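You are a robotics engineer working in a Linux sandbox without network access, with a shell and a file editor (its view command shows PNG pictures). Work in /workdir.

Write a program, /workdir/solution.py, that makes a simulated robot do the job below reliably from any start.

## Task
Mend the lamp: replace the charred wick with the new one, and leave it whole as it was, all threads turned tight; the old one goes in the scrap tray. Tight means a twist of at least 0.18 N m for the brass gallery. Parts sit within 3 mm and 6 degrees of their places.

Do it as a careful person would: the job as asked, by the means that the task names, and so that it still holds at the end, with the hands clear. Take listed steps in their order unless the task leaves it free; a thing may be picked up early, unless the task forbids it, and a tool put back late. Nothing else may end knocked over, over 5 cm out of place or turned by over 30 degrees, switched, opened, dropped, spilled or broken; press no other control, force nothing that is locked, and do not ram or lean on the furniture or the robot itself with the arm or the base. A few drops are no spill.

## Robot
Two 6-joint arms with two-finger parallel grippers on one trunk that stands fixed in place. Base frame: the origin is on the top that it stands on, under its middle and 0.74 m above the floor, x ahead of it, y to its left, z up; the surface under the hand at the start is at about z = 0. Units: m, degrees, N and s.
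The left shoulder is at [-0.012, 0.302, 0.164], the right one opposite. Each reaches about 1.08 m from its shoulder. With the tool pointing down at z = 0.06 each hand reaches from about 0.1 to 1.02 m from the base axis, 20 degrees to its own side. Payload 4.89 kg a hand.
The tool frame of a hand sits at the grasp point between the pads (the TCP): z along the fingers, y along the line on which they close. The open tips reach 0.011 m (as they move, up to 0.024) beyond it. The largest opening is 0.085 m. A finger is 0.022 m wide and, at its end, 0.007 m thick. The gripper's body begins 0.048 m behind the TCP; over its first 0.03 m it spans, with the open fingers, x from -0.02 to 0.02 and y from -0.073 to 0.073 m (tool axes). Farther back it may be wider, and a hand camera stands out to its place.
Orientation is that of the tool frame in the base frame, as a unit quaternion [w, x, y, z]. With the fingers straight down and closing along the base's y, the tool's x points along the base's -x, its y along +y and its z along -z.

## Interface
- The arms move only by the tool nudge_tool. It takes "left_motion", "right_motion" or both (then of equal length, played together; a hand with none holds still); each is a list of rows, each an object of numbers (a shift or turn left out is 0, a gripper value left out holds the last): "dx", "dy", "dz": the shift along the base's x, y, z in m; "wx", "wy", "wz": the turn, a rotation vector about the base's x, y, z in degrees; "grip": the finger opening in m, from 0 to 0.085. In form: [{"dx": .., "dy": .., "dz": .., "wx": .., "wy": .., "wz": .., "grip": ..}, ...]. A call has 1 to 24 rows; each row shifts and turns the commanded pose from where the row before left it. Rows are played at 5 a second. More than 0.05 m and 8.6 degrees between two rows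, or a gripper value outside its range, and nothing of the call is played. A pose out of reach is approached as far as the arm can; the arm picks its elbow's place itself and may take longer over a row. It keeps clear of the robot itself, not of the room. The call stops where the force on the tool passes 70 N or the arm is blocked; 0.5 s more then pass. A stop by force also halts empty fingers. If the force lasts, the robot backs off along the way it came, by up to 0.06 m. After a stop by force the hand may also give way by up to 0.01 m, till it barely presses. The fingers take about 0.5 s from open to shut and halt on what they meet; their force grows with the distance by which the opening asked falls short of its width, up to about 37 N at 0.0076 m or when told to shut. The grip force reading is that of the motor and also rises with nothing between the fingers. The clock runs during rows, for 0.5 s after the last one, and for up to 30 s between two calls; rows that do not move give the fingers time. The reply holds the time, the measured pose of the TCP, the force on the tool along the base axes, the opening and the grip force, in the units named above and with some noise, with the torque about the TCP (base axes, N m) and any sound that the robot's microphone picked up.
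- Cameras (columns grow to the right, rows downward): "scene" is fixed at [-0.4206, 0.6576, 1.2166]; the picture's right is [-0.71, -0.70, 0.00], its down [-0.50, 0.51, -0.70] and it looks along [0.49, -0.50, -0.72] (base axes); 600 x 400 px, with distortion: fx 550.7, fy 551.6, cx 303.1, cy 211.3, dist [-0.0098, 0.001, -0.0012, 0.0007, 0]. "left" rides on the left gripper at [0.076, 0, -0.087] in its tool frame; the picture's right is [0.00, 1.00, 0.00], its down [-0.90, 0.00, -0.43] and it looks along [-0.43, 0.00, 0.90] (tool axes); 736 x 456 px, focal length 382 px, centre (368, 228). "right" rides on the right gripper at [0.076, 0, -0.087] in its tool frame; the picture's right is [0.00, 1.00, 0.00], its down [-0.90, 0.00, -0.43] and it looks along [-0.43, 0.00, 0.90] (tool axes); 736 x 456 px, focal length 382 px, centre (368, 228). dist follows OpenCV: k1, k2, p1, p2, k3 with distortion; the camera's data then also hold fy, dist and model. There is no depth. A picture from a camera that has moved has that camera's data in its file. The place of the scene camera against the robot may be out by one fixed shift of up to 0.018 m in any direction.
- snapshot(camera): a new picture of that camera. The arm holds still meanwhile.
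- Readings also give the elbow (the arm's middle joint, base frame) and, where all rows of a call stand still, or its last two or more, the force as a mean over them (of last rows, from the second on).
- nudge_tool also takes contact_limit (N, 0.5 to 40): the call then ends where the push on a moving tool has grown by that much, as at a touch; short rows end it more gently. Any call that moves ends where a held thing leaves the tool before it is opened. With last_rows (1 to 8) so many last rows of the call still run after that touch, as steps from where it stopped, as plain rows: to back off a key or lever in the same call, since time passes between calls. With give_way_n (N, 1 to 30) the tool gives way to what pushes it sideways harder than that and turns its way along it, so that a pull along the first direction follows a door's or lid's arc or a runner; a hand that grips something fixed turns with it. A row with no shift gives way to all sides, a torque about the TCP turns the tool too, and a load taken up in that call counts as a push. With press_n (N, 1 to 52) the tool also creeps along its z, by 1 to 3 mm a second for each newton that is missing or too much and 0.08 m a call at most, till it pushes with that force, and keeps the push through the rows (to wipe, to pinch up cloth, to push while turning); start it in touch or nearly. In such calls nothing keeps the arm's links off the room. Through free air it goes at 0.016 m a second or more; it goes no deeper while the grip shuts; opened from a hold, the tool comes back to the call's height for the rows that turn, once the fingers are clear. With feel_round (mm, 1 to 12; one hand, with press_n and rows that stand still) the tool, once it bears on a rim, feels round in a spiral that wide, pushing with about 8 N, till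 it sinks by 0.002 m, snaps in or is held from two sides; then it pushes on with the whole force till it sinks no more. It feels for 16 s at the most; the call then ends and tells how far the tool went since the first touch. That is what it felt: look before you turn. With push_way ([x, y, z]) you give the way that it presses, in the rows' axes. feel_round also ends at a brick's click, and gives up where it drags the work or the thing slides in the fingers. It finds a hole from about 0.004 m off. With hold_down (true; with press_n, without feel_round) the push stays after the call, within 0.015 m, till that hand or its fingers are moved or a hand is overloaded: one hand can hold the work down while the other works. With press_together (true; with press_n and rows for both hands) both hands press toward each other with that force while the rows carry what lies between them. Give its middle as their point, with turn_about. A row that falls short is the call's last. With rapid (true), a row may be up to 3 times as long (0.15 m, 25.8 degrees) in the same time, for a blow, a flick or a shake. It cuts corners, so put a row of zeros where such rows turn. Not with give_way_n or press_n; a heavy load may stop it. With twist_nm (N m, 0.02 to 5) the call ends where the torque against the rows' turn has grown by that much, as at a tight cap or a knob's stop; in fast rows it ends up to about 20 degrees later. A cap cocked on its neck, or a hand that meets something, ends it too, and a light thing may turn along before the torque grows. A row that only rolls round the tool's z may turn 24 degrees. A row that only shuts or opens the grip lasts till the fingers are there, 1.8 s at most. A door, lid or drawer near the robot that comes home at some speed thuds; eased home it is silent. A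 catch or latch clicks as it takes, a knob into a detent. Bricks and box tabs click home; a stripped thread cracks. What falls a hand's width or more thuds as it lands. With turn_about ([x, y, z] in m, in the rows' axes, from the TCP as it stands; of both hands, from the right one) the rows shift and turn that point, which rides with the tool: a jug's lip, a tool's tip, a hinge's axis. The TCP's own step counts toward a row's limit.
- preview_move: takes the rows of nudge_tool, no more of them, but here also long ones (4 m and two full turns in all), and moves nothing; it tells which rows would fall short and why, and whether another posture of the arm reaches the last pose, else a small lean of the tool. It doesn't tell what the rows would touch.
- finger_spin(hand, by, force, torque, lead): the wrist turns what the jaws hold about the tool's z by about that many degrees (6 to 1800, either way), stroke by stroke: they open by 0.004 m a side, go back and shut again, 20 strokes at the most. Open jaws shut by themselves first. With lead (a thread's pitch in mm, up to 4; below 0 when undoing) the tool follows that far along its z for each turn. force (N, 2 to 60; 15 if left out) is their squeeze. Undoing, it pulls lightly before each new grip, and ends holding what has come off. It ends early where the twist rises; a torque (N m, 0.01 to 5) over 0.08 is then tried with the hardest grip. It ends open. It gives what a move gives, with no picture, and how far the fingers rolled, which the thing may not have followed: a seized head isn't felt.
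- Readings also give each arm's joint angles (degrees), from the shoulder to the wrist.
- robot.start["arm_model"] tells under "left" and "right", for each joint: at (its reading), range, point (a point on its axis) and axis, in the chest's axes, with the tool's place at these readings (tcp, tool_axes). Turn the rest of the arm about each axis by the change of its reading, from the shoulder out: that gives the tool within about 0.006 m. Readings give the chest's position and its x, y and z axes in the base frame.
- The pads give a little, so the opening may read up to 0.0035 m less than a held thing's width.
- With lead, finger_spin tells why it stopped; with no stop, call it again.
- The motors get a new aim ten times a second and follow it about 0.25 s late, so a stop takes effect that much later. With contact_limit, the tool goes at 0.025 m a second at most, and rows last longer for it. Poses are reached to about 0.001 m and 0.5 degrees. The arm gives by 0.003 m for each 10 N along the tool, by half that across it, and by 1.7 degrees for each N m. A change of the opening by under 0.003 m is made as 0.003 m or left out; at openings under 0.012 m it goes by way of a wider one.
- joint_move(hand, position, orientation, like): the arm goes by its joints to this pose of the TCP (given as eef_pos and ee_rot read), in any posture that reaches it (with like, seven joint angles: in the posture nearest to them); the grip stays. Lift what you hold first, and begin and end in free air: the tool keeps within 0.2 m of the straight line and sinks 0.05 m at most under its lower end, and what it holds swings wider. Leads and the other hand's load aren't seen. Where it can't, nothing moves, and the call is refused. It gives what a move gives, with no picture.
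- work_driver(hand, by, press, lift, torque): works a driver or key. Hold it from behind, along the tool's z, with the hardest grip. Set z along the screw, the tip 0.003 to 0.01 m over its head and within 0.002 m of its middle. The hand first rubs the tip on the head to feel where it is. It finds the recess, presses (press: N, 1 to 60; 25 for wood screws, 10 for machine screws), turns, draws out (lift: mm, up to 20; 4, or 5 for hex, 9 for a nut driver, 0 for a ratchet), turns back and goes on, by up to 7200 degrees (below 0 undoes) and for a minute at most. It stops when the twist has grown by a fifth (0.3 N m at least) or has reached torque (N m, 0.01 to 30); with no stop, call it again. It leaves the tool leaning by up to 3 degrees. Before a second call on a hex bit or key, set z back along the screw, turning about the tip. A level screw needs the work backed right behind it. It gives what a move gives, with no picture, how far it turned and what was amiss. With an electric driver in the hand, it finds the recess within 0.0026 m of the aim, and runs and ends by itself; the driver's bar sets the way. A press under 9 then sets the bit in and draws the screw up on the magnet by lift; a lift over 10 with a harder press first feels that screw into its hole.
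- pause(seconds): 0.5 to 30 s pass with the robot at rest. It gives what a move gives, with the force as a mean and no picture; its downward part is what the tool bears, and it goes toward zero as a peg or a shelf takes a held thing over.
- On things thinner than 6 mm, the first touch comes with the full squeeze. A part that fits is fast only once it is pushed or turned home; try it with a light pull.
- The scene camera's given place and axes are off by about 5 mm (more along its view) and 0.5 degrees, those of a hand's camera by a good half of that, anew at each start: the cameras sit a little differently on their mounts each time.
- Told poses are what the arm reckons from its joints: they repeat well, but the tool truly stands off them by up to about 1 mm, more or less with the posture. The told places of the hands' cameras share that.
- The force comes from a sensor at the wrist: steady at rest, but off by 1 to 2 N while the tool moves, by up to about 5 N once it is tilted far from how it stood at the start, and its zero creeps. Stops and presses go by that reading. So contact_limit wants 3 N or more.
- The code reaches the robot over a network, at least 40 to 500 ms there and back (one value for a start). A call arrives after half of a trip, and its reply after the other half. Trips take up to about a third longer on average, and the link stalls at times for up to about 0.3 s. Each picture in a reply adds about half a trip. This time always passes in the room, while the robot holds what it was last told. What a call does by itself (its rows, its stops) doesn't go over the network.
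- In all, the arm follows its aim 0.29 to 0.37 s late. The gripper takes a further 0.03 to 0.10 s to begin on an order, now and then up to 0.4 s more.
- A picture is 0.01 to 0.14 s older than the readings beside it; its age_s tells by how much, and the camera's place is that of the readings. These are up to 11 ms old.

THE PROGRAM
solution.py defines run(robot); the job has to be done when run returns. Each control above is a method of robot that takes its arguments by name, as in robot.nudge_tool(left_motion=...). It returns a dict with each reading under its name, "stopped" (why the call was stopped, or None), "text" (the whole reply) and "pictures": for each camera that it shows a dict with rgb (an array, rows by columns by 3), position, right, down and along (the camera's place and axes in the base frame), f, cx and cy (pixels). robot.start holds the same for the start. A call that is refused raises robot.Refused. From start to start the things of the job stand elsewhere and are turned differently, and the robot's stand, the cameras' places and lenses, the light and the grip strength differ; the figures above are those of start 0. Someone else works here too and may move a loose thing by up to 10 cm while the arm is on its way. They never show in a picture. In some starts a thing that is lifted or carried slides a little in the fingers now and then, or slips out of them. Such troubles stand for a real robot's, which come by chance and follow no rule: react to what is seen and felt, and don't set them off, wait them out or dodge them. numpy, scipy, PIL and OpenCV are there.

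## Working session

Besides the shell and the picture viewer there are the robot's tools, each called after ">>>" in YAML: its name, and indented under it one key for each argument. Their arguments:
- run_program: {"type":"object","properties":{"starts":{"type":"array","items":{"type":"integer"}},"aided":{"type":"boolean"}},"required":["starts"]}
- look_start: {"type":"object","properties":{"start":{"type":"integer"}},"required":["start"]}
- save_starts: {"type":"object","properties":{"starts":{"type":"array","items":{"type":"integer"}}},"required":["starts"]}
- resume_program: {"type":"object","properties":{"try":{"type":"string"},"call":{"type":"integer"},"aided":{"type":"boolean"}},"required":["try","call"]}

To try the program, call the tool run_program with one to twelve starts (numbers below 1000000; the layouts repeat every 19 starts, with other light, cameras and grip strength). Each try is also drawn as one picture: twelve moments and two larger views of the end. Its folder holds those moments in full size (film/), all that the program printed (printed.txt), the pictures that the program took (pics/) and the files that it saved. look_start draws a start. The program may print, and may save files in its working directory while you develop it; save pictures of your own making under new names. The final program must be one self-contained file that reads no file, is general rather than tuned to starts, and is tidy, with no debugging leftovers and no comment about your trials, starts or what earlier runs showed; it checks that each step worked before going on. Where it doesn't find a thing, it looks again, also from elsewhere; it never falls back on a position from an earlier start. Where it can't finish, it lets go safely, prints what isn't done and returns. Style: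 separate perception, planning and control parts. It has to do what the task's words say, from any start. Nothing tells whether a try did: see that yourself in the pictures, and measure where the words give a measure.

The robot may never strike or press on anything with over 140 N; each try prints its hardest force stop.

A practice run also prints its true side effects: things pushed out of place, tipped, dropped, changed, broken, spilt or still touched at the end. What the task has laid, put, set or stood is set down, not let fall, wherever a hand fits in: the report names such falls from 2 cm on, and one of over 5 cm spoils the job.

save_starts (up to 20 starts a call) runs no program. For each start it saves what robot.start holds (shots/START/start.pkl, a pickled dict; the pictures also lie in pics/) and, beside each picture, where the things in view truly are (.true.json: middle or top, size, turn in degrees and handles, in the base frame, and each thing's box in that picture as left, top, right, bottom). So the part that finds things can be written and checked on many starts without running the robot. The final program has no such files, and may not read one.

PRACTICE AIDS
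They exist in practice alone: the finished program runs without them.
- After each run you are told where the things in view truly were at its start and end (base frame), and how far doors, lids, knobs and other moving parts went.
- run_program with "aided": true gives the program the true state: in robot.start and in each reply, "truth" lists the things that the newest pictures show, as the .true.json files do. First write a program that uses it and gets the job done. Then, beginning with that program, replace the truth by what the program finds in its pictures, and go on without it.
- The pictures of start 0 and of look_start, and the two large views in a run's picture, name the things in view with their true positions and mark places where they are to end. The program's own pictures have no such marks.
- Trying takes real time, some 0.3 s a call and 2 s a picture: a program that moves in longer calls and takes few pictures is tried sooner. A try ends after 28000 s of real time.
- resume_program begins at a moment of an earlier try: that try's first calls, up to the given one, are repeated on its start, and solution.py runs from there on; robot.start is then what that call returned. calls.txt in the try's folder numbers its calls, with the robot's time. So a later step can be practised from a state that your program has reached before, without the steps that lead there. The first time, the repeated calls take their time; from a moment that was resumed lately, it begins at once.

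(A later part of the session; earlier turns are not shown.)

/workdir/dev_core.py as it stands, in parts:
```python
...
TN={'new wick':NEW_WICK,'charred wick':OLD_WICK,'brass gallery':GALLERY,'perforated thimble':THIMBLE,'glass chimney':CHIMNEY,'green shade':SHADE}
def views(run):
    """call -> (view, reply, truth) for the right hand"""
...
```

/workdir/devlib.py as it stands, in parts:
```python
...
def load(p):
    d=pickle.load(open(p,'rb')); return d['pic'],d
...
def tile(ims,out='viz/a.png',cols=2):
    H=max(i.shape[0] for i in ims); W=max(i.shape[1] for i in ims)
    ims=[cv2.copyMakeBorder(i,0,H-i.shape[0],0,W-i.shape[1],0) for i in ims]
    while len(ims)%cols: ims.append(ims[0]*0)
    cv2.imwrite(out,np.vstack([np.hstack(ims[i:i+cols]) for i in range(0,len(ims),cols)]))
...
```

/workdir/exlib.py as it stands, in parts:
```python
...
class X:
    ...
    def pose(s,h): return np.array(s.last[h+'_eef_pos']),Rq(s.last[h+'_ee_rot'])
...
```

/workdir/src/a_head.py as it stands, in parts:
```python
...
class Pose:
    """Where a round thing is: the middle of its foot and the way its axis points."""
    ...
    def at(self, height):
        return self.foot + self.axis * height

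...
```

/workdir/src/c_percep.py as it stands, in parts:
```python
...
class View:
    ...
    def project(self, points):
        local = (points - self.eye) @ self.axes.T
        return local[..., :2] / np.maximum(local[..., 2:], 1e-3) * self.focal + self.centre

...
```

```bash
cd /workdir; cat src/f_job.py
```

```text
# ---------------------------------------------------------------------------
# The job
# ---------------------------------------------------------------------------

class Scout:
    """Finds things with the hands' cameras and keeps the world up to date."""
    OUTLOOKS = (("right", (0.36, -0.30, 0.42), 90), ("left", (0.33, 0.10, 0.44), -75),
                ("left", (0.22, 0.10, 0.44), 30), ("left", (0.42, 0.50, 0.50), 90),
                ("right", (0.33, -0.20, 0.42), -90), ("right", (0.22, 0.02, 0.42), -90))
    QUARTERS = ((0.2, -0.05), (0.1, 0.15), (0.3, 0.2), (0.48, 0.0), (0.45, -0.3), (0.25, -0.3), (0.35, -0.55))

    def __init__(self, mover):
        self.mover, self.arm, self.world = mover, mover.arm, mover.world
        self.doubt = MOUNT_DOUBT

    def survey(self):
        """Looks over the table from both hands and notes where everything is."""
        world, views = self.world, []
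        for side, position, azimuth in self.OUTLOOKS:
            arm = self.arm if side == "right" else self.mover.other
            arm.follow(arm.linkage.sweep(arm.aim, Tool(np.array(position), facing(azimuth)), 0.045))
            views.append(arm.look())
        self.mover.rest_other()
        world.table = TableMap(views)
        x = world.table.points[..., 0]
        leaflet, clear = world.table.find_rectangle(LEAFLET_SIZE, range(-135, -44, 2), (x > 0.2) & (x < 0.55), True)
        world.leaflet = leaflet if clear > 1.0 else None
        if not any(self.find_lamp(view) for view in views):
            self.search("lamp", self.find_lamp)
        if not self.find_tray(*views):
            self.search("scrap tray", self.find_tray)
        if not self.find_loose(NEW_WICK, views):
            self.search(NEW_WICK.name, lambda view: self.find_loose(NEW_WICK, [view]))

    def calibrate(self):
        """Finds the hand camera's true mount by looking at the lamp from all round."""
        arm, world = self.arm, self.world
        for _ in range(3):
            self.look_at_lamp(0.36)
            views = []
            for k, roll in enumerate(np.linspace(*world.free_rolls(0.29, Arm.WIDE)[::-1], 7)):
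                arm.follow(arm.linkage.sweep(arm.aim, world.over_lamp(0.36 if k % 2 else 0.29, roll), 0.04))
                views.append(arm.look())
            mount, lamp, share = calibrate(views, world.lamp_shape, world.lamp)
            if share > 0.48:
                arm.mount, world.lamp, self.doubt = mount, lamp, 0.0
                return
        raise Trouble("the hand's camera could not be checked against the lamp")

    def search(self, name, find, near=None):
        """Looks from all round the place, and then over the whole table, till find takes a view."""
        places = [] if near is None else [(near, 0.2, azimuth) for azimuth in (0, 120, 240)]
        places += [(place, 0.32, azimuth) for azimuth in (-90, 90) for place in self.QUARTERS]
        for place, height, azimuth in places:
            options = [(abs(swing) / 45 + 15 * rise + 25 * back,
                        Tool(level(place, height + rise) + back * heading(azimuth + swing), facing(azimuth + swing)))
                       for swing in (0, -45, 45) for rise in (0.0, 0.06, 0.12) for back in (0.0, 0.08, 0.16)]
            try:
                self.mover.go_to_best(options)
            except Blocked:
                continue
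            if find(self.arm.look()):
                return
        raise Trouble(f"the {name} is not to be found")

    def find_lamp(self, view):
        """Notes the lamp's place if the view shows it."""
        world = self.world
        areas = [(place, 0.06) for place in sightings(view, SHADE) if SHADE in world.fitted]
        if world.lamp is not None:
            areas = [(world.lamp.foot, 0.025)] + areas + [(world.lamp.foot, 0.15)]
        for place, radius in areas:
            pose, share = upright(view, world.lamp_shape, place, radius, self.doubt)
            if share > 0.42:
                world.lamp = standing(level(pose.foot))
                return True
        return False

    def find_tray(self, *views):
        """Notes the tray's place if the views show it."""
        world, rims = self.world, TableMap(views, TRAY_HEIGHT)
        taken = [world.lamp.foot, np.zeros(3), self.arm.linkage.shoulder, self.mover.other.linkage.shoulder]
        taken += [world.loose[SHADE].foot] if SHADE in world.loose else []
        allowed = np.all([np.linalg.norm(rims.points - level(place), axis=2) > 0.1 for place in taken], axis=0)
        tray, clear = rims.find_rectangle(TRAY_SIZE, range(0, 180, 4), allowed)
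        if clear > 1.3:
            world.tray = tray
        return clear > 1.3

    def find_loose(self, part, views, near=None):
        """Notes the part's pose if the views show it standing or lying on the table."""
        world = self.world
        views = [view.behind(world.bodies(part)) for view in views]
        for tilts in ((0,), part.fallen):
            fits = [(share, pose) for view in views for pose, share in discover(view, part, tilts, near, world.floor_under)
                    if world.gaps(np.r_[pose.at(part.shape.height / 2), 0][None], (part,))[0] > 0.005]
            if fits:
                world.loose[part] = max(fits, key=lambda fit: fit[0])[1]
                return True
        return False

    def locate(self, part):
        """Looks for a part that is not where it was: back on the lamp, below the hand, or anywhere."""
        world, near = self.world, self.arm.tool.position
        by_lamp = np.linalg.norm((near - world.lamp.foot)[:2]) < 0.05

        def find(view):
            if by_lamp and in_lamp(view, part, world.lamp):
                world.fitted.append(part)
                return True
            return self.find_loose(part, [view], near)

        world.forget(part)
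        self.arm.open_to(Arm.WIDE)
        if not find(self.arm.look()):
            self.search(part.name, find, near)

    def is_in_place(self, part):
        """Whether a new picture shows the loose part about where it is thought to be; notes its exact pose."""
        known = self.world.loose[part]
        fit = recognise(self.arm.look(), part, [known], 0.012)
        if fit:
            self.world.loose[part] = fit[0]
        return bool(fit) and np.linalg.norm(fit[0].foot - known.foot) < 0.008

    def look_at_lamp(self, height):
        """Goes over the lamp and notes its exact place, following it if it has been moved."""
        world = self.world
        for _ in range(4):
            before = world.lamp
            self.mover.go_over(before.foot, height, (FONT,))
            view = self.arm.look()
            if not self.find_lamp(view):
                self.search("lamp", self.find_lamp, before.foot)
            elif np.linalg.norm(world.lamp.foot - before.foot) < 0.008:
                return view
        raise Trouble("the lamp's place is not certain")

    def look_past_shade(self, height):
        """Goes over the lamp with the shade, which hides it from there, after a look from beside."""
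        arm, world, before = self.arm, self.world, self.world.lamp
        places = [(level(before.foot, height) + 0.2 * heading(azimuth + side) + 0.06 * heading(azimuth), azimuth)
                  for azimuth in range(0, 360, 30) for side in (-90, 90)]
        self.mover.go_to_best([(np.linalg.norm(place - arm.aim.position), Tool(place, facing(azimuth)))
                               for place, azimuth in places])
        if not self.find_lamp(arm.look()):
            self.search("lamp", self.find_lamp, before.foot)
        if np.linalg.norm(world.lamp.foot - before.foot) < 0.003:
            world.lamp = before
        self.mover.go_over(world.lamp.foot, height, (FONT,))
        arm.look()

    def look_at_top(self):
        """The pose of the lamp's topmost part, or None if it is gone."""
        world, part = self.world, self.world.fitted[-1]
        self.arm.open_to(Arm.WIDE)
        view = self.look_at_lamp(max(part.seat + part.hold + 0.06, world.lamp_shape.height + 0.04))
        return in_lamp(view, part, world.lamp)

    def look_at_tray(self):
        """Goes over the tray and notes its exact place, following it if it has been moved."""
        world = self.world
        for _ in range(4):
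            before = world.tray
            self.mover.go_over(before.middle, 0.27)
            if not self.find_tray(self.arm.look()):
                self.search("scrap tray", self.find_tray, before.middle)
            elif np.linalg.norm(world.tray.middle - before.middle) < 0.02:
                return
        raise Trouble("the scrap tray's place is not certain")


class Mender:
    """Does the job with the right hand; the left one only helps to look."""
    ATTEMPTS = 8
    ASKEW = 6.0              # a part that leans more in the fingers is taken anew before it is fitted
    TIGHT, FIRM = 0.22, 0.28  # twists on the gallery in N m: enough, and aimed for

    def __init__(self, robot):
        self.arm = Arm(robot, "right")
        self.world = World(self.arm.linkage)
        self.mover = Mover(self.arm, Arm(robot, "left"), self.world)
        self.scout = Scout(self.mover)
        self.steps = [(f"take off the {part.name}", part, self.park) for part in (SHADE, CHIMNEY, THIMBLE, GALLERY)]
        self.steps += [("put the charred wick in the scrap tray", OLD_WICK, self.scrap)]
        self.steps += [(f"fit the {part.name}", part, self.fit) for part in (NEW_WICK, GALLERY, THIMBLE, CHIMNEY, SHADE)]

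    def mend(self):
        self.scout.survey()
        self.scout.calibrate()
        while self.steps:
            self.carry(*self.steps[0][1:])
            del self.steps[0]
        self.review()
        self.mover.withdraw()

    def review(self):
        """Makes sure that the charred wick is still in the tray."""
        self.scout.look_at_tray()
        if not self.scout.is_in_place(OLD_WICK):
            self.scout.locate(OLD_WICK)
        if not self.world.in_tray(self.world.loose[OLD_WICK].at(SLEEVE.height / 2)):
            self.carry(OLD_WICK, self.scrap)

    def give_up(self, reason):
        """Sets down what is held, takes the hand away and tells what is left."""
        print(f"Stopped: {reason}.")
        for step in (self.back_off, self.set_aside, self.mover.withdraw):
            try:
                step()
            except Trouble as trouble:
                print(f"While clearing up: {trouble}.")
        print("Not done: " + ("; ".join(step[0] for step in self.steps) or "the last look over the work") + ".")

    def carry(self, part, put):
        """Takes the part from wherever it is and puts it where it belongs, trying again after trouble."""
        for attempt in range(self.ATTEMPTS):
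            try:
                if attempt:
                    self.back_off()
                if self.arm.load is None:
                    self.take(part)
                put(part)
                return
            except Trouble as trouble:
                print(f"Setback: {trouble}.")
        raise Trouble(f"there were too many setbacks with the {part.name}")

    def back_off(self):
        """Draws the hand back from where a step failed; only a load that is free comes along."""
        arm = self.arm
        if arm.load is None or arm.load.part in self.world.fitted:
            arm.let_go()
        arm.slide(-0.06 * arm.tool.rotation[:, 2], 0.005, 8.0)

    def set_aside(self):
        if self.arm.load:
            self.park(self.arm.load.part)

    # Taking

    def take(self, part):
        if part not in self.world.fitted and part not in self.world.loose:
            self.scout.locate(part)
        if part in self.world.fitted:
            self.take_from_lamp(part)
        else:
            self.take_from_table(part)

    def close_in(self, part, pose, grasp):
        """Lowers the open fingers round the part and grips it."""
        arm = self.arm
        arm.open_to(part.width + 0.02)
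        arm.move(grasp.backed(0.05))
        met = arm.slide(0.05 * grasp.rotation[:, 2], 0.005, 5.0)
        if met and np.linalg.norm(arm.tool.position - grasp.position) > 0.003:
            raise Trouble(f"the fingers met something beside the {part.name}")
        arm.grip(part, pose)

    def take_from_lamp(self, part):
        arm, world = self.arm, self.world
        pose = self.scout.look_at_top()
        if pose is None:
            world.forget(part)
            raise Trouble(f"the {part.name} does not show on the lamp")
        if world.is_seated(part, pose):
            pose = standing(level(world.lamp.foot, part.seat))
        if part is GALLERY and pose.foot[2] < GALLERY.seat + THREAD_RISE + 0.003:
            self.unscrew(pose.foot[2] - GALLERY.seat)
        else:
            self.close_in(part, pose, grasp_of(part, pose, bearing(arm.aim.rotation[:, 0])))
        self.lift_out(part)

    def lift_out(self, part):
        """Draws the load up till it is clear of the lamp; leaves it there if it sticks."""
        arm, world, start = self.arm, self.world, self.arm.tool
        world.forget(part)
        if arm.slide((world.lamp_shape.height + 0.004 - arm.carried.foot[2]) * UP, 0.005, part.weight + 3.5):
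            world.fitted.append(part)
            arm.slide(min(start.position[2] - arm.tool.position[2], -0.001) * UP, 0.002, 12.0)
            raise Trouble(f"the {part.name} does not come off")
        arm.slide(0.016 * UP, 0.008)

    def take_from_table(self, part):
        arm, world = self.arm, self.world
        for _ in range(4):
            pose = world.loose[part]
            grasp = self.mover.choose(grasps(part, pose), entering, part.width + 0.02, (part,))
            arm.open_to(part.width + 0.02)
            self.mover.travel(grasp.backed(0.15))
            if self.scout.is_in_place(part):
                arm.move(grasp.following(pose, world.loose[part]).backed(0.06))
                if self.scout.is_in_place(part):
                    break
                arm.move(grasp.backed(0.15))
            self.scout.locate(part)
        else:
            raise Trouble(f"the {part.name}'s place is not certain")
        grasp = grasp.following(pose, world.loose[part])
        self.close_in(part, world.loose[part], grasp)
        world.forget(part)
        arm.slide(-0.03 * grasp.rotation[:, 2], 0.005)
        arm.move(grasp.backed(0.12))

    # Putting

    def set_down(self, part, options):
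        """Lowers the load at the best of the (cost, tool) options till it rests there, and lets go."""
        arm, world = self.arm, self.world
        setting = self.mover.choose(options, lowering, part.width + 0.014)
        pose = setting.to_base(arm.load.pose)
        middle = pose.at(part.shape.height / 2)
        self.mover.travel(lowering(setting)[0])
        view = arm.look()
        if not world.in_tray(middle) and not world.table.still_bare(view, level(middle), part.shape.radius + 0.02):
            raise Trouble(f"the place meant for the {part.name} is taken")
        arm.move(arm.load.setting(pose, setting.rotation).shifted(0.02 * UP))
        if not arm.slide(-0.028 * UP, 0.002, 3.0) or abs(arm.carried.foot[2] - pose.foot[2]) > 0.008:
            raise Trouble(f"the {part.name} did not come to rest")
        world.loose[part] = pose if tilt_of(pose.axis) > 30 else standing(world.floor_under(pose.foot))
        arm.let_go()
        arm.slide(-0.06 * arm.tool.rotation[:, 2], 0.01)
        if not self.scout.is_in_place(part):
            self.scout.locate(part)

    def park(self, part):
        """Puts the load on a free spot of the table."""
        self.set_down(part, [(0.2 * k + cost, tool) for k, spot in enumerate(self.world.free_spots(part))
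                             for cost, tool in self.world.settings(self.arm.load, spot, 15)])

    def scrap(self, part):
        """Stands the load in the tray; where the arm is cramped, a little tipped, so that it rights itself."""
        world, load, options = self.world, self.arm.load, []
        self.scout.look_at_tray()
        for along, across in product((0, -0.03, 0.03), (0, -0.016, 0.016)):
            place = world.floor_under(world.tray.point(along, across))
            leaning = part.shape.resting(place, 12.0, bearing(place - world.linkage.shoulder))
            ways = world.settings(load, place, 45) + [(1.0, load.setting(leaning, facing(azimuth)))
                                                      for azimuth in range(0, 360, 45)]
            options += [(cost + 30 * np.hypot(along, across), tool) for cost, tool in ways]
        self.set_down(part, options)
        if not world.in_tray(world.loose[part].at(part.shape.height / 2)):
            raise Trouble(f"the {part.name} is not in the tray")

    def fit(self, part):
        """Puts the load into its seat in the lamp, and looks whether it sits right."""
        arm, world = self.arm, self.world
        for _ in range(3):
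            if arm.load.lean > self.ASKEW:
                self.park(part)
                self.take(part)
        if not any(self.insert(part, 0.0005 * np.sqrt(k) * heading(137.5 * k)) for k in range(8)):
            self.park(part)
            self.scout.look_at_lamp(world.lamp_shape.height + 0.06)
            raise Trouble(f"the {part.name} does not go into its seat")
        world.fitted.append(part)
        if part is GALLERY:
            self.screw_tight()
        arm.let_go()
        arm.slide(0.06 * UP, 0.01)
        pose = self.scout.look_at_top()
        if pose is None or not world.is_seated(part, pose):
            raise Trouble(f"the {part.name} does not sit right")

    def insert(self, part, offset):
        """Lowers the load onto the lamp, off its axis by offset; draws it up again unless it goes right in."""
        arm, world, top = self.arm, self.world, self.world.lamp_shape.height
        look = self.scout.look_past_shade if part is SHADE else self.scout.look_at_lamp
        look(top + 0.027 + arm.load.pose.foot[2])
        if arm.load.lean > self.ASKEW:
            raise Trouble(f"the {part.name} sits askew in the fingers")
        seat = part.seat + (THREAD_RISE if part is GALLERY else 0.0)
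        arm.move(arm.load.setting(standing(level(world.lamp.foot + offset, top + 0.008)), arm.aim.rotation))
        met = arm.slide((seat - 0.005 - arm.carried.foot[2]) * UP, 0.003, 3.5)
        if met and arm.carried.foot[2] >= seat + 0.003:
            arm.look()  # the load may have slid down in the fingers
        if met and arm.carried.foot[2] < seat + 0.003:
            return True
        self.lift_out(part)
        return False

    # The gallery's thread

    def grip_gallery(self, undone, roll):
        """Takes a new grip on the gallery, which is turned out of its thread by undone."""
        arm = self.arm
        pose = standing(level(self.world.lamp.foot, GALLERY.seat + THREAD_RISE * np.clip(undone / THREAD_TURN, 0, 1)))
        grasp, holding = self.world.over_lamp(pose.foot[2] + GALLERY.hold, roll), arm.load is not None
        if holding:
            arm.let_go()
        arm.twist(roll - arm.linkage.roll(arm.aim), 18.0)
        if holding:
            arm.move(grasp)
            arm.grip(GALLERY, pose)
        else:
            self.close_in(GALLERY, pose, grasp)

    def firm_push(self):
        """A push that keeps the lamp from turning along, and that the grip can bear."""
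        return float(np.clip(0.5 * self.arm.reading("grip_force"), 8.0, 20.0))

    def unscrew(self, rise):
        """Turns the gallery, which stands this high over its seat, out of its thread and keeps hold of it."""
        arm = self.arm
        low, high = self.world.free_rolls(GALLERY.seat + GALLERY.hold, GALLERY.width + 0.02)
        undone = max(rise - 0.001, 0.0) / THREAD_RISE * THREAD_TURN
        self.grip_gallery(undone, low)
        undone += arm.twist(40, 3.0, press_n=self.firm_push())[0]
        if abs(arm.torque) > self.TIGHT:
            raise Trouble("the gallery does not come loose")
        for _ in range(16):
            undone += arm.twist(high - arm.roll, 18.0, press_n=5.0)[0]
            if undone > THREAD_TURN + 60:
                return
            self.grip_gallery(undone, low)
        raise Trouble("the gallery does not turn")

    def screw_tight(self):
        """Spins the gallery down its thread, then turns it on in small steps till it is tight."""
        arm = self.arm
        low, high = self.world.free_rolls(GALLERY.seat + GALLERY.hold, GALLERY.width + 0.02)
        undone, met, twists = THREAD_TURN, False, [0.0]
        while undone > 80 and not met:
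            self.grip_gallery(undone, high)
            far, met = arm.twist(-min(high - low, undone - 70), 14.5, press_n=8.0, twist_nm=0.15)
            undone -= max(far, 5.0)
        self.grip_gallery(undone, high)
        while twists[-1] < self.FIRM and min(twists[-4:]) < self.TIGHT:
            if undone < -400:
                raise Trouble("the gallery does not come tight")
            if arm.roll < low + 4:
                self.grip_gallery(undone, high)
            arm.twist(-4, 4.0, press_n=self.firm_push())
            undone -= 4
            twists.append(arm.torque)


def run(robot):
    mender = Mender(robot)
    try:
        mender.mend()
    except Trouble as trouble:
        mender.give_up(trouble)
    else:
        print("The lamp is mended, and the charred wick is in the scrap tray.")
```

```bash
cd /workdir; cat src/z_debug.py topple.py dev_core.py devlib.py t9.py ed.py endstate.py
```

```text
# ---- development only
import pickle, traceback, time as _time
np.set_printoptions(suppress=True,precision=2,linewidth=200)
class Spy:
    def __init__(s,robot):
        s.r=robot; s.start=robot.start; s.Refused=robot.Refused; s.log=[]; s.n=0; s.T={}; s.rel={}; s.last=robot.start; s.m=None; s.events=[]; s.troubles=[]
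        s.note(robot.start,'start')
    def note(s,r,name):
        if 'right_eef_pos' in r: s.last=r
        tcp=np.array(s.last['right_eef_pos']); q=s.last['right_ee_rot']; R=Rotation.from_quat(list(q[1:])+[q[0]]).as_matrix()
        for t in r.get('truth') or []:
            if 'centre' not in t: continue
            n=t['name']; c=np.array(t['centre']); old=s.T.get(n); s.T[n]=t
            held=s.m and s.m.arm.load and s.m.arm.load.part.name.split()[-1] in n and (('wick' not in n) or s.m.arm.load.part.name==n)
            if held:
                rel=(c-tcp)@R
                if n in s.rel and (np.linalg.norm(rel-s.rel[n][0])>0.002 or abs(t['tilt']-s.rel[n][1])>2):
                    s.ev('SLIDE %s %s -> %s tilt %s at %s'%(n,s.rel[n][0]*1000,rel*1000,t['tilt'],tcp)); del s.rel[n]
                s.rel.setdefault(n,(rel,t['tilt']))
            else:
                if old and (np.linalg.norm(c-old['centre'])>0.003 or abs(t['tilt']-old['tilt'])>3):
                    s.ev('MOVE %s %s -> %s tilt %s yaw %s->%s tcp %s'%(n,old['centre'],t['centre'],t['tilt'],old['yaw'],t['yaw'],tcp))
                s.rel.pop(n,None)
    def ev(s,x):
        x='#%d t=%.0f %s'%(s.n,s.last['time_s'],x); s.events.append(x); print('EVENT',x)
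    def __getattr__(s,name):
        def call(**kw):
            r=getattr(s.r,name)(**kw); s.n+=1
            k={a:b for a,b in r.items() if a!='pictures'}
            if r.get('pictures'): k['pictures']={c:{a:b for a,b in p.items() if a!='rgb'} for c,p in r['pictures'].items()}
            s.log.append((name,kw,k)); s.note(r,name)
            if name=='nudge_tool' and 'right_motion' in kw:
                m=kw['right_motion']; tot=[sum(x.get(a,0) for x in m) for a in('dx','dy','dz','wz')]
                print('   #%d t=%.0f n=%d d=%s %s-> %s F %s Tz %s op %s %s %s %s'%(s.n,r['time_s'],len(m),np.array(tot)*[1000,1000,1000,1],{a:b for a,b in kw.items() if a!='right_motion'} or m[0].get('grip',''),np.array(r['right_eef_pos'])*1000,r['right_contact_force'],r['right_ft_torque'][2],r['right_opening'],r['right_grip_force'],(r['stopped'] or '')[:90],[ (a,r[a]) for a in r if 'sound' in a or 'reach' in a or 'heard' in a] or ''))
            if name=='preview_move': print('   #%d preview'%s.n,r['text'][:150])
            return r
        return call
def _trace(cls,name,show=None):
    f=getattr(cls,name)
    def g(self,*a,**k):
        if not show: print('>>',name,*[getattr(x,'name',getattr(x,'__name__','')) for x in a])
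        r=f(self,*a,**k)
        if show: show(self,r,*a)
        return r
    setattr(cls,name,g)
for _n in ('take','park','scrap','fit','back_off','review','give_up','unscrew','screw_tight'): _trace(Mender,_n)
for _n in ('survey','calibrate','locate','search'): _trace(Scout,_n)
_last={}
def _cand(*a,**k):
    r=_cand0(*a,**k); _last['q']=[round(float(f[1]),2) for f in r]; return r
_cand0=candidates; candidates=_cand
_trace(Scout,'find_lamp',lambda s,r,*a:print('  lamp',r,s.world.lamp and s.world.lamp.foot*1000,_last.get('q')))
_trace(Scout,'find_tray',lambda s,r,*a:print('  tray',r,s.world.tray))
_trace(Scout,'find_loose',lambda s,r,p,*a:print('  found',p.name,r,r and (s.world.loose[p].foot*1000,s.world.loose[p].axis)))
_trace(Scout,'is_in_place',lambda s,r,p:print('  inplace',p.name,r,s.world.loose[p].foot*1000,s.world.loose[p].axis,_last.get('q')))
_trace(Mover,'choose',lambda s,r,*a:print('  chose',r.position*1000,'roll %.0f lean %.0f'%(s.arm.linkage.roll(r),tilt_of(-r.rotation[:,2]))))
_trace(Mender,'insert',lambda s,r,p,o:print('  INSERT',p.name,r,'%.1f'%((s.arm.carried.foot[2]-p.seat)*1000)) or r or _spy[-1].troubles.append('stuck '+p.name))
_if=in_fingers
def in_fingers(*a):
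    r=_if(*a); print('  held',r[0].foot*1000,np.degrees(r[0].axis[:2]),'q %.2f'%r[1]); return r
_il=in_lamp
def in_lamp(v,p,l):
    r=_il(v,p,l); print('  top',p.name,r and ((r.foot-level(l.foot,p.seat))*1000,'%.1f'%tilt_of(r.axis))); return r
_cal=calibrate
def calibrate(*a):
    r=_cal(*a); print('  calib %.2f'%r[2]); return r
_ti=Trouble.__init__; _spy=[]
def _t2(self,*a):
    _ti(self,*a); print('TROUBLE',*a)
    if _spy: _spy[-1].troubles.append('#%d %s'%(_spy[-1].n,a[0]))
Trouble.__init__=_t2
_run=run
def run(robot):
    spy=Spy(robot); _spy.append(spy); init=Mender.__init__
    def i2(self,r): init(self,r); spy.m=self
    Mender.__init__=i2; t=_time.process_time()
    try: _run(spy)
    except Exception as e: spy.troubles.append(repr(e)); traceback.print_exc(file=__import__('sys').stdout)
    finally:
        pickle.dump(({a:b for a,b in robot.start.items() if a!='pictures'},spy.log),open('log.pkl','wb'))
        print('mount',spy.m.arm.mount*([1000]*3+[1]*3),'cpu %.0f'%(_time.process_time()-t)); print(' '*1500); print('EVENTS',len(spy.events),'TROUBLES',spy.troubles)

_park=Mender.park; _done=set(); _rng=np.random.default_rng()
def park(self,part):
    tilt={THIMBLE:22,CHIMNEY:26,NEW_WICK:48}.get(part)
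    if tilt is None or part in _done: return _park(self,part)
    _done.add(part); yaw=_rng.uniform(0,360); print('>> TOPPLE',part.name,yaw)
    self.set_down(part,[(0.2*k+abs(d)/30,self.arm.load.setting(part.shape.resting(spot,tilt,yaw+d),facing(yaw+d+s))) for k,spot in enumerate(self.world.free_spots(part)) for d in range(-180,180,30) for s in (0,180)])
Mender.park=park
_init=Mender.__init__
def init(self,r):
    _init(self,r); self.steps.insert(0,('topple',NEW_WICK,self.park))
Mender.__init__=init
import sys,glob,time,os
from devlib import *
exec(''.join(open(f).read() for f in sorted(glob.glob('/workdir/src/[a-d]_*.py'))))
np.set_printoptions(suppress=True,precision=2,linewidth=200)
PARTS={'shade':SHADE,'chimney':CHIMNEY,'thimble':THIMBLE,'gallery':GALLERY,'charred wick':OLD_WICK,'new wick':NEW_WICK}
def rtool(r,s='right'):
    q=r[s+'_ee_rot']; return Tool(np.array(r[s+'_eef_pos']),Rotation.from_quat(list(q[1:])+[q[0]]).as_matrix())
def dtool(d,s='right'): return rtool(d['read'],s)
def mkview(path,s='right',mount=np.zeros(6),tc=None):
    p,d=load(path); return View(p,mount,tc).behind(finger_screens(dtool(d,s),d['read'][s+'_opening'])),d
def tr(d,name):
    t=[t for t in d['truth'] if t['name']==name and 'centre' in t]
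    return np.array([t[0]['centre'][0],t[0]['centre'][1],t[0]['foot_top_z'][0]]) if t else None
def shots(run):
    """call number -> (side, picture, reply)"""
    start,log=pickle.load(open(run+'/log.pkl','rb'))[:2]
    files=[f for f in sorted(glob.glob(run+'/pics/*.png'),key=lambda f:int(os.path.basename(f).split('_')[0])) if '/000_' not in f]
    snaps=[]; last=start
    for i,(n,kw,r) in enumerate(log):
        if 'right_eef_pos' in r: last=r
        if n=='snapshot': snaps.append((i+1,kw,{**last,**r}))
    out={}
    for f,(i,kw,r) in zip(files[-len(snaps):],snaps):
        s=kw['camera']; p=dict(r['pictures'][s]); p['rgb']=cv2.imread(f)[:,:,::-1].copy(); out[i]=(s,p,r)
    return out
def draw(view,shape,pose,zoom=4,pad=12,box=None):
    pts,n=view.outline(shape,pose,2.0)
    px=view.project(pose.foot+pts@tipped(pose.axis).T)
    im=np.ascontiguousarray(view.rgb[:,:,::-1]).copy(); im[view.open==0,0]+=40
    im=cv2.resize(im,None,fx=zoom,fy=zoom,interpolation=cv2.INTER_CUBIC)
    im=(255*(im/255.)**0.75).astype(np.uint8)
    for q in (px+0.5)*zoom-0.5: cv2.circle(im,(int(round(q[0])),int(round(q[1]))),1,(0,0,255),-1)
    lo=np.maximum(((px.min(0)-pad)*zoom).astype(int),0); hi=((px.max(0)+pad)*zoom).astype(int)
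    if box: lo,hi=np.array(box[:2])*zoom,np.array(box[2:])*zoom
    return im[lo[1]:hi[1],lo[0]:hi[0]]
import re
def nums(s): return np.array([float(x) for x in re.findall(r'-?\d+\.?\d*',s)])
def mount_of(run): return nums([l for l in open(run+'/printed.txt') if l.startswith('mount')][0])[:6]/([1000]*3+[1]*3)
TN={'new wick':NEW_WICK,'charred wick':OLD_WICK,'brass gallery':GALLERY,'perforated thimble':THIMBLE,'glass chimney':CHIMNEY,'green shade':SHADE}
def views(run):
    """call -> (view, reply, truth) for the right hand"""
    S=shots(run); m=mount_of(run); tc=None; out={}
    for k in sorted(S):
        s,p,r=S[k]
        if s!='right': continue
        if tc is None: tc=View(p).table_colour
        out[k]=((lambda p=p,r=r,tc=tc:View(p,m,tc).behind(finger_screens(rtool(r),r['right_opening']))),r,{t['name']:t for t in (r.get('truth') or []) if 'centre' in t})
    return out
import numpy as np, cv2, json, pickle
def proj(cam,P):
    P=np.atleast_2d(P)-np.array(cam['position'])
    x=P@np.array(cam['right']); y=P@np.array(cam['down']); z=P@np.array(cam['along'])
    x=x/z;y=y/z
    if 'dist' in cam:
        k1,k2,p1,p2,k3=cam['dist']; r2=x*x+y*y; s=1+k1*r2+k2*r2*r2+k3*r2**3
        x,y=x*s+2*p1*x*y+p2*(r2+2*x*x), y*s+p1*(r2+2*y*y)+2*p2*x*y
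    return np.c_[cam['cx']+cam['f']*x, cam['cy']+cam.get('fy',cam['f'])*y]
def start(i): return pickle.load(open(f'/workdir/shots/{i}/start.pkl','rb'))
def truth(i): return json.load(open(f'/workdir/shots/{i}/pics/000_scene.true.json'))['things']
def load(p):
    d=pickle.load(open(p,'rb')); return d['pic'],d
def side_rect(cam,c,rr=0.09,z0=-0.01,z1=0.26,s=4000):
    d=np.array(c[:2])-cam['position'][:2]; d/=np.linalg.norm(d); u=np.array([d[1],-d[0],0])
    U,Z=np.meshgrid(np.arange(-rr,rr,1/s),np.arange(z1,z0,-1/s))
    P=np.array([c[0],c[1],0])+U[...,None]*u+Z[...,None]*np.array([0,0,1])
    px=proj(cam,P.reshape(-1,3)).reshape(*U.shape,2).astype(np.float32)
    im=cv2.remap(np.ascontiguousarray(cam['rgb'][:,:,::-1]),px[...,0]-.5,px[...,1]-.5,cv2.INTER_CUBIC)
    im=(255*(im/255.)**0.7).astype(np.uint8)
    ov=im.copy()
    for z in np.arange(np.ceil(z0*100),z1*100):
        y=int((z1-z/100)*s); cv2.line(ov,(0,y),(im.shape[1],y),(0,255,255),1); cv2.putText(im,str(int(z*10)),(0,y),0,0.45,(0,255,255)); cv2.putText(ov,str(int(z*10)),(0,y),0,0.45,(0,255,255))
    for r in np.arange(-np.floor(rr*100),rr*100):
        x=int((r/100+rr)*s); cv2.line(ov,(x,0),(x,im.shape[0]),(0,255,255),1); cv2.putText(im,str(int(r*10)),(x,12),0,0.4,(0,255,255)); cv2.putText(ov,str(int(r*10)),(x,12),0,0.4,(0,255,255))
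    return cv2.addWeighted(im,0.8,ov,0.2,0)
def circ(c,r,z,n=90):
    a=np.linspace(0,2*np.pi,n,endpoint=False); return np.c_[c[0]+r*np.cos(a),c[1]+r*np.sin(a),np.full(n,z)]
def overlay(cam,c,circles,zoom=4,half=None,gamma=0.75):
    im=cv2.resize(np.ascontiguousarray(cam['rgb'][:,:,::-1]),None,fx=zoom,fy=zoom,interpolation=cv2.INTER_CUBIC)
    im=(255*(im/255.)**gamma).astype(np.uint8)
    allp=[]
    cols=[(0,0,255),(0,255,255),(255,0,255),(255,255,0),(0,255,0),(255,128,0)]
    for i,(r,z) in enumerate(circles):
        p=proj(cam,circ(c,r,z,48))*zoom; allp.append(p)
        for q in p: cv2.circle(im,(int(q[0]),int(q[1])),1,cols[i%6],-1)
    p=np.vstack(allp); m=(p.max(0)+p.min(0))/2; h=half*zoom if half else (p.max(0)-p.min(0)).max()/2+40
    h=int(h); im=cv2.copyMakeBorder(im,h,h,h,h,0)
    return im[int(m[1]):int(m[1])+2*h,int(m[0]):int(m[0])+2*h]
def sheet(run,names,out='viz/a.png',cols=2,scale=1.0,crop=None):
    ims=[]
    for n in names:
        im=np.ascontiguousarray(load(f'{run}/{n}.pkl')[0]['rgb'][:,:,::-1])
        if crop: im=im[crop[1]:crop[3],crop[0]:crop[2]]
        im=cv2.resize(im,None,fx=scale,fy=scale,interpolation=cv2.INTER_CUBIC if scale>1 else cv2.INTER_AREA)
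        cv2.putText(im,n,(5,20),0,0.6,(0,255,255),1); ims.append(im)
    tile(ims,out,cols)
def tile(ims,out='viz/a.png',cols=2):
    H=max(i.shape[0] for i in ims); W=max(i.shape[1] for i in ims)
    ims=[cv2.copyMakeBorder(i,0,H-i.shape[0],0,W-i.shape[1],0) for i in ims]
    while len(ims)%cols: ims.append(ims[0]*0)
    cv2.imwrite(out,np.vstack([np.hstack(ims[i:i+cols]) for i in range(0,len(ims),cols)]))
def top_rect(cam,z=0,x0=-0.25,x1=0.8,y0=-0.85,y1=0.85,s=300):
    Y,X=np.meshgrid(np.arange(y1,y0,-1/s),np.arange(x1,x0,-1/s))
    P=np.stack([X,Y,X*0+z],-1)
    px=proj(cam,P.reshape(-1,3)).reshape(*X.shape,2).astype(np.float32)
    im=cv2.remap(np.ascontiguousarray(cam['rgb'][:,:,::-1]),px[...,0]-.5,px[...,1]-.5,cv2.INTER_LINEAR)
    ov=im.copy()
    for x in np.arange(np.ceil(x0*10),x1*10):
        r=int((x1-x/10)*s); cv2.line(ov,(0,r),(im.shape[1],r),(0,255,255),1); cv2.putText(ov,'%d'%x,(0,r),0,0.4,(0,255,255)); cv2.putText(im,'%d'%x,(0,r),0,0.4,(0,255,255))
    for y in np.arange(np.ceil(y0*10),y1*10):
        c=int((y1-y/10)*s); cv2.line(ov,(c,0),(c,im.shape[0]),(0,255,255),1); cv2.putText(ov,'%d'%y,(c,10),0,0.4,(0,255,255)); cv2.putText(im,'%d'%y,(c,10),0,0.4,(0,255,255))
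    return cv2.addWeighted(im,0.75,ov,0.25,0)
from dev_core import *
def share(v,part,lamp):
    sh=part.shape; seat=standing(level(lamp,part.seat)); rises=np.arange(0,0.0141,0.0005)[:,None]*UP
    risen=standing(seat.foot+rises[edge_scores(v,sh,seat,rises).argmax()])
    a=adjust(sh,[v],risen,(0.0007,0.0007,0.001,0.02,0.02)); b=candidates(v,sh,[standing(seat.foot+0.004*UP)],0.012,FREE_SLACK)[0]
    p,q=b if b[1]>a[1]+.15 else a
    return np.r_[q,colour_of(v,sh,p)]
R={}; above={'chimney':SHADE,'thimble':CHIMNEY,'gallery':THIMBLE,'new wick':GALLERY,'charred wick':GALLERY}
for run in glob.glob('runs/020*')+['runs/021_start%d'%i for i in (57,62,67,69,72,73,77)]+['runs/023_start%d'%i for i in (80,81,84,88,90)]+glob.glob('runs/024*'):
    L=open(run+'/printed.txt').read().split('\n'); V=views(run); n=0
    for i,l in enumerate(L):
        m=re.match(r'   #(\d+)',l)
        if m: n=int(m[1])
        if l.startswith('  lamp True'): lamp=nums(l)[:3]/1000
        m=re.match(r'  top ([a-z ]+) (\(|None)',l)
        if m:
            k=min(j for j in V if j>n); v=V[k][0]()
            R.setdefault(m[1]+' there',[]).append(share(v,PARTS[m[1]],lamp))
            if m[1] in above: R.setdefault(above[m[1]].name+' gone',[]).append(share(v,above[m[1]],lamp))
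        if l.startswith('>> scrap'): pass
for key,a in sorted(R.items()):
    a=np.array(a); print(key.ljust(20),len(a),'share',np.percentile(a[:,0],[0,10,50,100]),'warm',np.percentile(a[:,1],[0,50,100]),'green',np.percentile(a[:,2],[0,50,100]))
def sub(path,old,new,count=1):
    s=open(path).read(); assert s.count(old)>=1,(path,old); assert count!=1 or s.count(old)==1,(path,old,s.count(old)); open(path,'w').write(s.replace(old,new))
def between(path,a,b,new):
    s=open(path).read(); i=s.index(a); j=s.index(b,i) if b else len(s); open(path,'w').write(s[:i]+new+s[j:])
A,B,C,D,E_,F,Z=('src/a_head.py','src/b_things.py','src/c_percep.py','src/d_plan.py','src/e_ctrl.py','src/f_job.py','src/z_debug.py')
import pickle,sys,re,glob
import numpy as np
for run in sys.argv[1:]:
    s,log=pickle.load(open(run+'/log.pkl','rb')); first={}; last={}
    for r in [s]+[l[2] for l in log]:
        for t in r.get('truth') or []:
            if 'centre' in t: first.setdefault(t['name'],t); last[t['name']]=t
    for n in last: print('%-20s'%n,first[n]['centre'],first[n]['yaw'],'->',last[n]['centre'],last[n]['yaw'],last[n]['tilt'],last[n]['foot_top_z'])
```

```bash
cd /workdir; cat > t10.py <<'EOF'
from dev_core import *
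L=pickle.load(open('viz/lying.pkl','rb'))
for run,name,calls,foot,axis in L: print(run,name,calls,foot,axis)
EOF
python t10.py; for s in 93 96 106; do echo == $s; grep -v '^   #' runs/024_start$s/printed.txt | cut -c1-170 | grep -v '^ *$' | head -60; done 2>&1 | head -150
```

```text
runs/024_start93 new wick [59, 61, 65, 70, 74, 78, 95, 100, 128] [ 0.4  -0.04  0.01] [-0.12 -0.99  0.  ]
runs/024_start93 glass chimney [123, 128, 133, 137] [ 0.29 -0.11  0.03] [ 0.79 -0.6  -0.11]
runs/024_start93 perforated thimble [197, 199, 204, 209, 213, 217, 229, 268] [0.36 0.04 0.02] [ 0.95  0.15 -0.29]
runs/024_start93 perforated thimble [289] [0.38 0.06 0.02] [ 0.83 -0.49 -0.26]
runs/024_start96 new wick [58, 60, 98, 103, 105] [ 0.45 -0.04  0.01] [-0.54 -0.84  0.01]
runs/024_start96 glass chimney [160] [ 0.36 -0.15  0.03] [ 0.  -1.  -0.1]
runs/024_start96 perforated thimble [126, 128, 132, 136, 140, 168] [ 0.37 -0.58  0.01] [-0.15 -0.96 -0.22]
runs/024_start106 new wick [56, 58, 63, 68, 72, 92, 97] [ 0.37 -0.26  0.01] [-0.8   0.6   0.01]
runs/024_start106 glass chimney [165, 169] [0.19 0.23 0.03] [-0.86 -0.5  -0.1 ]
runs/024_start106 perforated thimble [142, 144, 149, 153, 157] [ 0.44 -0.46  0.01] [-0.96 -0.   -0.26]
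== 93
>> survey
  lamp False None None
  lamp True [147.02  98.29   0.  ] [0.7, 0.69, 0.54]
  tray True Rectangle(middle=array([ 0.09, -0.18,  0.  ]), yaw=92, size=(0.13, 0.1))
  found new wick True (array([220.36, 313.29,   0.01]), array([0., 0., 1.]))
>> calibrate
  chose [147.02  98.29 360.  ] roll 60 lean 0
  lamp True [151.45  99.65   0.  ] [0.61, 0.58, 0.46]
  calib 0.62
>> take new wick
  chose [220.36 313.29  42.01] roll -7 lean 0
  inplace new wick True [218.53 315.74   0.02] [0. 0. 1.] [0.84, 0.04]
  inplace new wick True [218.53 315.88   0.  ] [0. 0. 1.] [0.93, 0.24, 0.22]
>> TOPPLE new wick 259.5324125791003
  chose [396.8  -62.32  36.82] roll 71 lean 48
EVENT #52 t=95 SLIDE new wick [-0.28 -0.56 23.7 ] -> [-0.77 -0.76 23.78] tilt 48 at [ 0.4  -0.06  0.32]
  held [-0.18  0.23 41.99] [0.09 0.06] q 0.81
EVENT #57 t=104 MOVE new wick [0.401, -0.046, 0.021] -> [0.402, -0.058, 0.012] tilt 90 yaw 32.0->-7.0 tcp [ 0.4  -0.06  0.04]
  inplace new wick False [402.43 -31.85   8.92] [-0.14 -0.73  0.67] [0.16, 0.13, 0.11]
>> locate new wick
  found new wick False False
>> search  find 
  chose [ 389.3 -106.   200. ] roll 108 lean 0
  found new wick False False
  chose [ 389.3 -106.   200. ] roll -87 lean 0
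  found new wick False False
  chose [ 389.3 -106.   200. ] roll 33 lean 0
  found new wick False False
  chose [200. -50. 320.] roll 41 lean 0
  found new wick True (array([400.52, -47.55,  11.98]), array([-0.01, -1.  , -0.  ]))
>> take shade
  chose [149.48  99.89 285.  ] roll 60 lean 0
  lamp True [149.75  99.95   0.  ] [0.64, 0.28, 0.18]
  top shade (array([0.21, 0.  , 0.28]), '0.1')
>> park shade
  chose [ 354.78 -270.     92.8 ] roll -3 lean 0
  held [-0.24 -0.   93.05] [ 0.06 -0.24] q 0.70
  inplace shade True [ 355.18 -270.08   -0.26] [0. 0. 1.] [0.84, 0.36, 0.34]
>> take chimney
  chose [149.75  99.95 285.  ] roll 60 lean 0
  lamp True [149.67  99.95   0.  ] [0.73, 0.22, 0.21]
  top chimney (array([0.02, 0.02, 0.45]), '0.1')
>> TOPPLE chimney 317.5611756826479
  chose [ 280.35 -119.04  113.13] roll -59 lean 26
EVENT #114 t=250 SLIDE glass chimney [-0.04 -0.19 47.3 ] -> [-0.65  0.19 47.73] tilt 26 at [ 0.28 -0.12  0.29]
  held [  0.31  -0.05 115.28] [-0.15 -0.  ] q 0.53
EVENT #119 t=258 MOVE glass chimney [0.266, -0.105, 0.07] -> [0.343, -0.15, 0.027] tilt 96 yaw 99.0->49.0 tcp [ 0.28 -0.12  0.11]
  inplace chimney False [243.16 -85.03   0.  ] [0. 0. 1.] [0.0, 0.0, 0.0]
>> locate chimney
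  found chimney False False
>> search  find 
  chose [ 300.1 -136.5  200. ] roll 106 lean 0
  found chimney False False
  chose [ 300.1 -136.5  200. ] roll -89 lean 0
  found chimney False False
  chose [ 300.1 -136.5  200. ] roll 31 lean 0
  found chimney False False
  chose [200. -50. 320.] roll 41 lean 0
  found chimney True (array([ 384.65, -198.38,   32.14]), array([-0.7 ,  0.71, -0.11]))
>> take thimble
== 96
>> survey
  lamp False None None
  lamp True [154.13  -0.25   0.  ] [0.65, 0.63, 0.61]
  tray True Rectangle(middle=array([ 0.26, -0.18,  0.  ]), yaw=60, size=(0.13, 0.1))
  found new wick True (array([265.9 , 148.38,   0.02]), array([0., 0., 1.]))
>> calibrate
  chose [154.13  -0.25 360.  ] roll 60 lean 0
  lamp True [147.23   2.35   0.  ] [0.65, 0.63, 0.48]
  calib 0.70
>> take new wick
  chose [265.9  148.38  42.02] roll 48 lean 0
  inplace new wick True [267.87 144.23   0.02] [0. 0. 1.] [0.97, 0.14, 0.12]
  inplace new wick True [268.04 144.44  -0.08] [0. 0. 1.] [0.96, 0.26, 0.25]
>> TOPPLE new wick 207.92716802704805
  chose [435.43 -60.28  36.93] roll -136 lean 48
EVENT #51 t=93 SLIDE new wick [ 0.3 -0.2 24. ] -> [ 0.15 -0.   23.2 ] tilt 27 at [0.37 0.04 0.32]
EVENT #52 t=98 SLIDE new wick [ 0.15 -0.   23.2 ] -> [-0.03  0.34 23.64] tilt 48 at [ 0.44 -0.06  0.14]
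  held [-0.92 -0.11 42.97] [ 0.07 -0.16] q 0.88
EVENT #56 t=105 MOVE new wick [0.445, -0.045, 0.021] -> [0.438, -0.055, 0.012] tilt 90 yaw -67.0->-33.0 tcp [ 0.44 -0.06  0.04]
  inplace new wick False [452.1  -33.67   8.92] [-0.39 -0.63  0.67] [0.42, 0.16, 0.11]
>> locate new wick
  found new wick True (array([447.71, -40.59,  11.5 ]), array([-0.53, -0.85, -0.03]))
>> take shade
  chose [149.37  -0.1  285.  ] roll 60 lean 0
  lamp True [149.42  -0.03   0.  ] [0.69, 0.29, 0.28]
  top shade (array([-0.02,  0.02, -0.24]), '0.1')
>> park shade
  chose [ 430.  -360.    93.8] roll -3 lean 0
  held [ 0.38 -0.03 94.34] [-0.02 -0.12] q 0.80
  inplace shade True [ 429.96 -359.73   -0.35] [0. 0. 1.] [0.87, 0.38]
>> take chimney
  chose [149.42  -0.03 285.  ] roll 60 lean 0
  lamp True [149.5   -0.02   0.  ] [0.76, 0.27, 0.27]
  top chimney (array([ 0.08, -0.21,  0.09]), '0.1')
>> TOPPLE chimney 254.37273473682993
  chose [ 454.35 -200.21  113.04] roll 77 lean 26
EVENT #97 t=193 SLIDE glass chimney [ 0.08  0.52 46.8 ] -> [-0.    0.83 47.66] tilt 26 at [ 0.45 -0.2   0.21]
  held [ -0.47   0.28 115.45] [ 0.3  -0.07] q 0.59
EVENT #101 t=199 MOVE glass chimney [0.46, -0.18, 0.071] -> [0.396, -0.216, 0.027] tilt 96 yaw -138.0->-6.0 tcp [ 0.45 -0.2   0.11]
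EVENT #102 t=201 MOVE glass chimney [0.396, -0.216, 0.027] -> [0.361, -0.215, 0.026] tilt 96 yaw -6.0->-20.0 tcp [ 0.45 -0.23  0.17]
  inplace chimney False [ 467.97 -151.5     0.  ] [0. 0. 1.] [0.17, 0.14, 0.12]
>> locate chimney
  found chimney True (array([ 359.92, -146.39,   32.66]), array([ 0.02, -1.  , -0.07]))
>> take thimble
  chose [149.5   -0.02 219.5 ] roll 60 lean 0
  lamp True [149.32   0.08   0.  ] [0.88, 0.3, 0.26]
  top thimble (array([-0.01, -0.07,  0.03]), '0.2')
>> TOPPLE thimble 262.6055645773921
  chose [ 368.73 -579.79   40.42] roll -37 lean 22
EVENT #119 t=239 SLIDE perforated thimble [ 0.3  -0.33 26.5 ] -> [ 0.84 -0.05 27.12] tilt 17 at [ 0.43 -0.43  0.21]
EVENT #120 t=242 SLIDE perforated thimble [ 0.84 -0.05 27.12] -> [ 0.47 -0.2  26.76] tilt 22 at [ 0.37 -0.58  0.14]
  held [-0.89 -0.23 43.63] [ 0.29 -0.24] q 0.69
EVENT #124 t=249 MOVE perforated thimble [0.371, -0.57, 0.015] -> [0.365, -0.594, 0.012] tilt 106 yaw 51.0->-45.0 tcp [ 0.37 -0.58  0.04]
  inplace thimble False [ 370.73 -564.39    0.  ] [0. 0. 1.] [0.11, 0.11, 0.1]
>> locate thimble
  found thimble False False
>> search  find 
  chose [ 366.2 -602.7  200. ] roll -127 lean 0
  found thimble False False
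  chose [ 366.2 -602.7  200. ] roll -7 lean 0
== 106
>> survey
  lamp False None None
  lamp True [150.19  -2.71   0.  ] [0.64, 0.63, 0.63]
  tray True Rectangle(middle=array([ 0.09, -0.21,  0.  ]), yaw=56, size=(0.13, 0.1))
  found new wick True (array([242.24, 171.75,  -0.02]), array([0., 0., 1.]))
>> calibrate
  chose [150.19  -2.71 360.  ] roll 60 lean 0
  lamp True [150.45  -0.6    0.  ] [0.71, 0.7, 0.7]
  calib 0.72
>> take new wick
  chose [242.24 171.75  41.98] roll -45 lean 0
  inplace new wick True [243.2  173.48  -0.06] [0. 0. 1.] [0.92, 0.15]
  inplace new wick True [243.05 173.37  -0.19] [0. 0. 1.] [0.96, 0.32, 0.31]
>> TOPPLE new wick 138.86102216848514
  chose [ 356.36 -243.09   36.85] roll -79 lean 48
EVENT #49 t=99 SLIDE new wick [ 0.03 -0.3  23.9 ] -> [ 0.2  -0.21 24.07] tilt 46 at [ 0.36 -0.22  0.32]
  held [-0.37  0.06 42.33] [0.05 0.15] q 0.84
EVENT #54 t=109 MOVE new wick [0.369, -0.255, 0.021] -> [0.358, -0.249, 0.012] tilt 90 yaw 42.0->53.0 tcp [ 0.36 -0.24  0.04]
  inplace new wick False [ 380.07 -263.8     8.92] [-0.56  0.49  0.67] [0.2, 0.14, 0.13]
>> locate new wick
  found new wick False False
>> search  find 
  chose [ 322.1 -214.2  200. ] roll 121 lean 0
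  found new wick False False
  chose [ 322.1 -214.2  200. ] roll -74 lean 0
  found new wick False False
  chose [ 322.1 -214.2  200. ] roll 46 lean 0
```

```bash
cd /workdir; cat > t10.py <<'EOF'
from dev_core import *
L=pickle.load(open('viz/lying.pkl','rb')); ims=[]
for run,name,calls,foot,axis in L:
    V=views(run); part=TN[name]; pose=Pose(foot,axis)
    for k in calls[:4] if 'wick' not in name else calls[:1]:
        v=V[k][0](); c=v.project(pose.at(part.shape.height/2)); d=np.linalg.norm(v.eye-pose.foot); h=int(0.75*np.hypot(part.shape.height,2*part.shape.radius)/d*v.focal)
        im=np.ascontiguousarray(v.rgb[:,:,::-1]); m=im.copy(); m[v.bare]=(255,0,0); m[v.open==0]=0
        out=[]
        for a in (im,m):
            a=cv2.copyMakeBorder(a,300,300,300,300,0); x,y=(c+300).astype(int); out.append(cv2.resize(a[y-h:y+h,x-h:x+h],(150,150),interpolation=cv2.INTER_CUBIC))
        o=np.hstack(out); cv2.putText(o,'%s %d'%(run[-3:],k),(2,12),0,0.45,(0,255,255)); ims.append(o)
tile(ims,cols=5)
EOF
python t10.py
```

```text
(no output)
```

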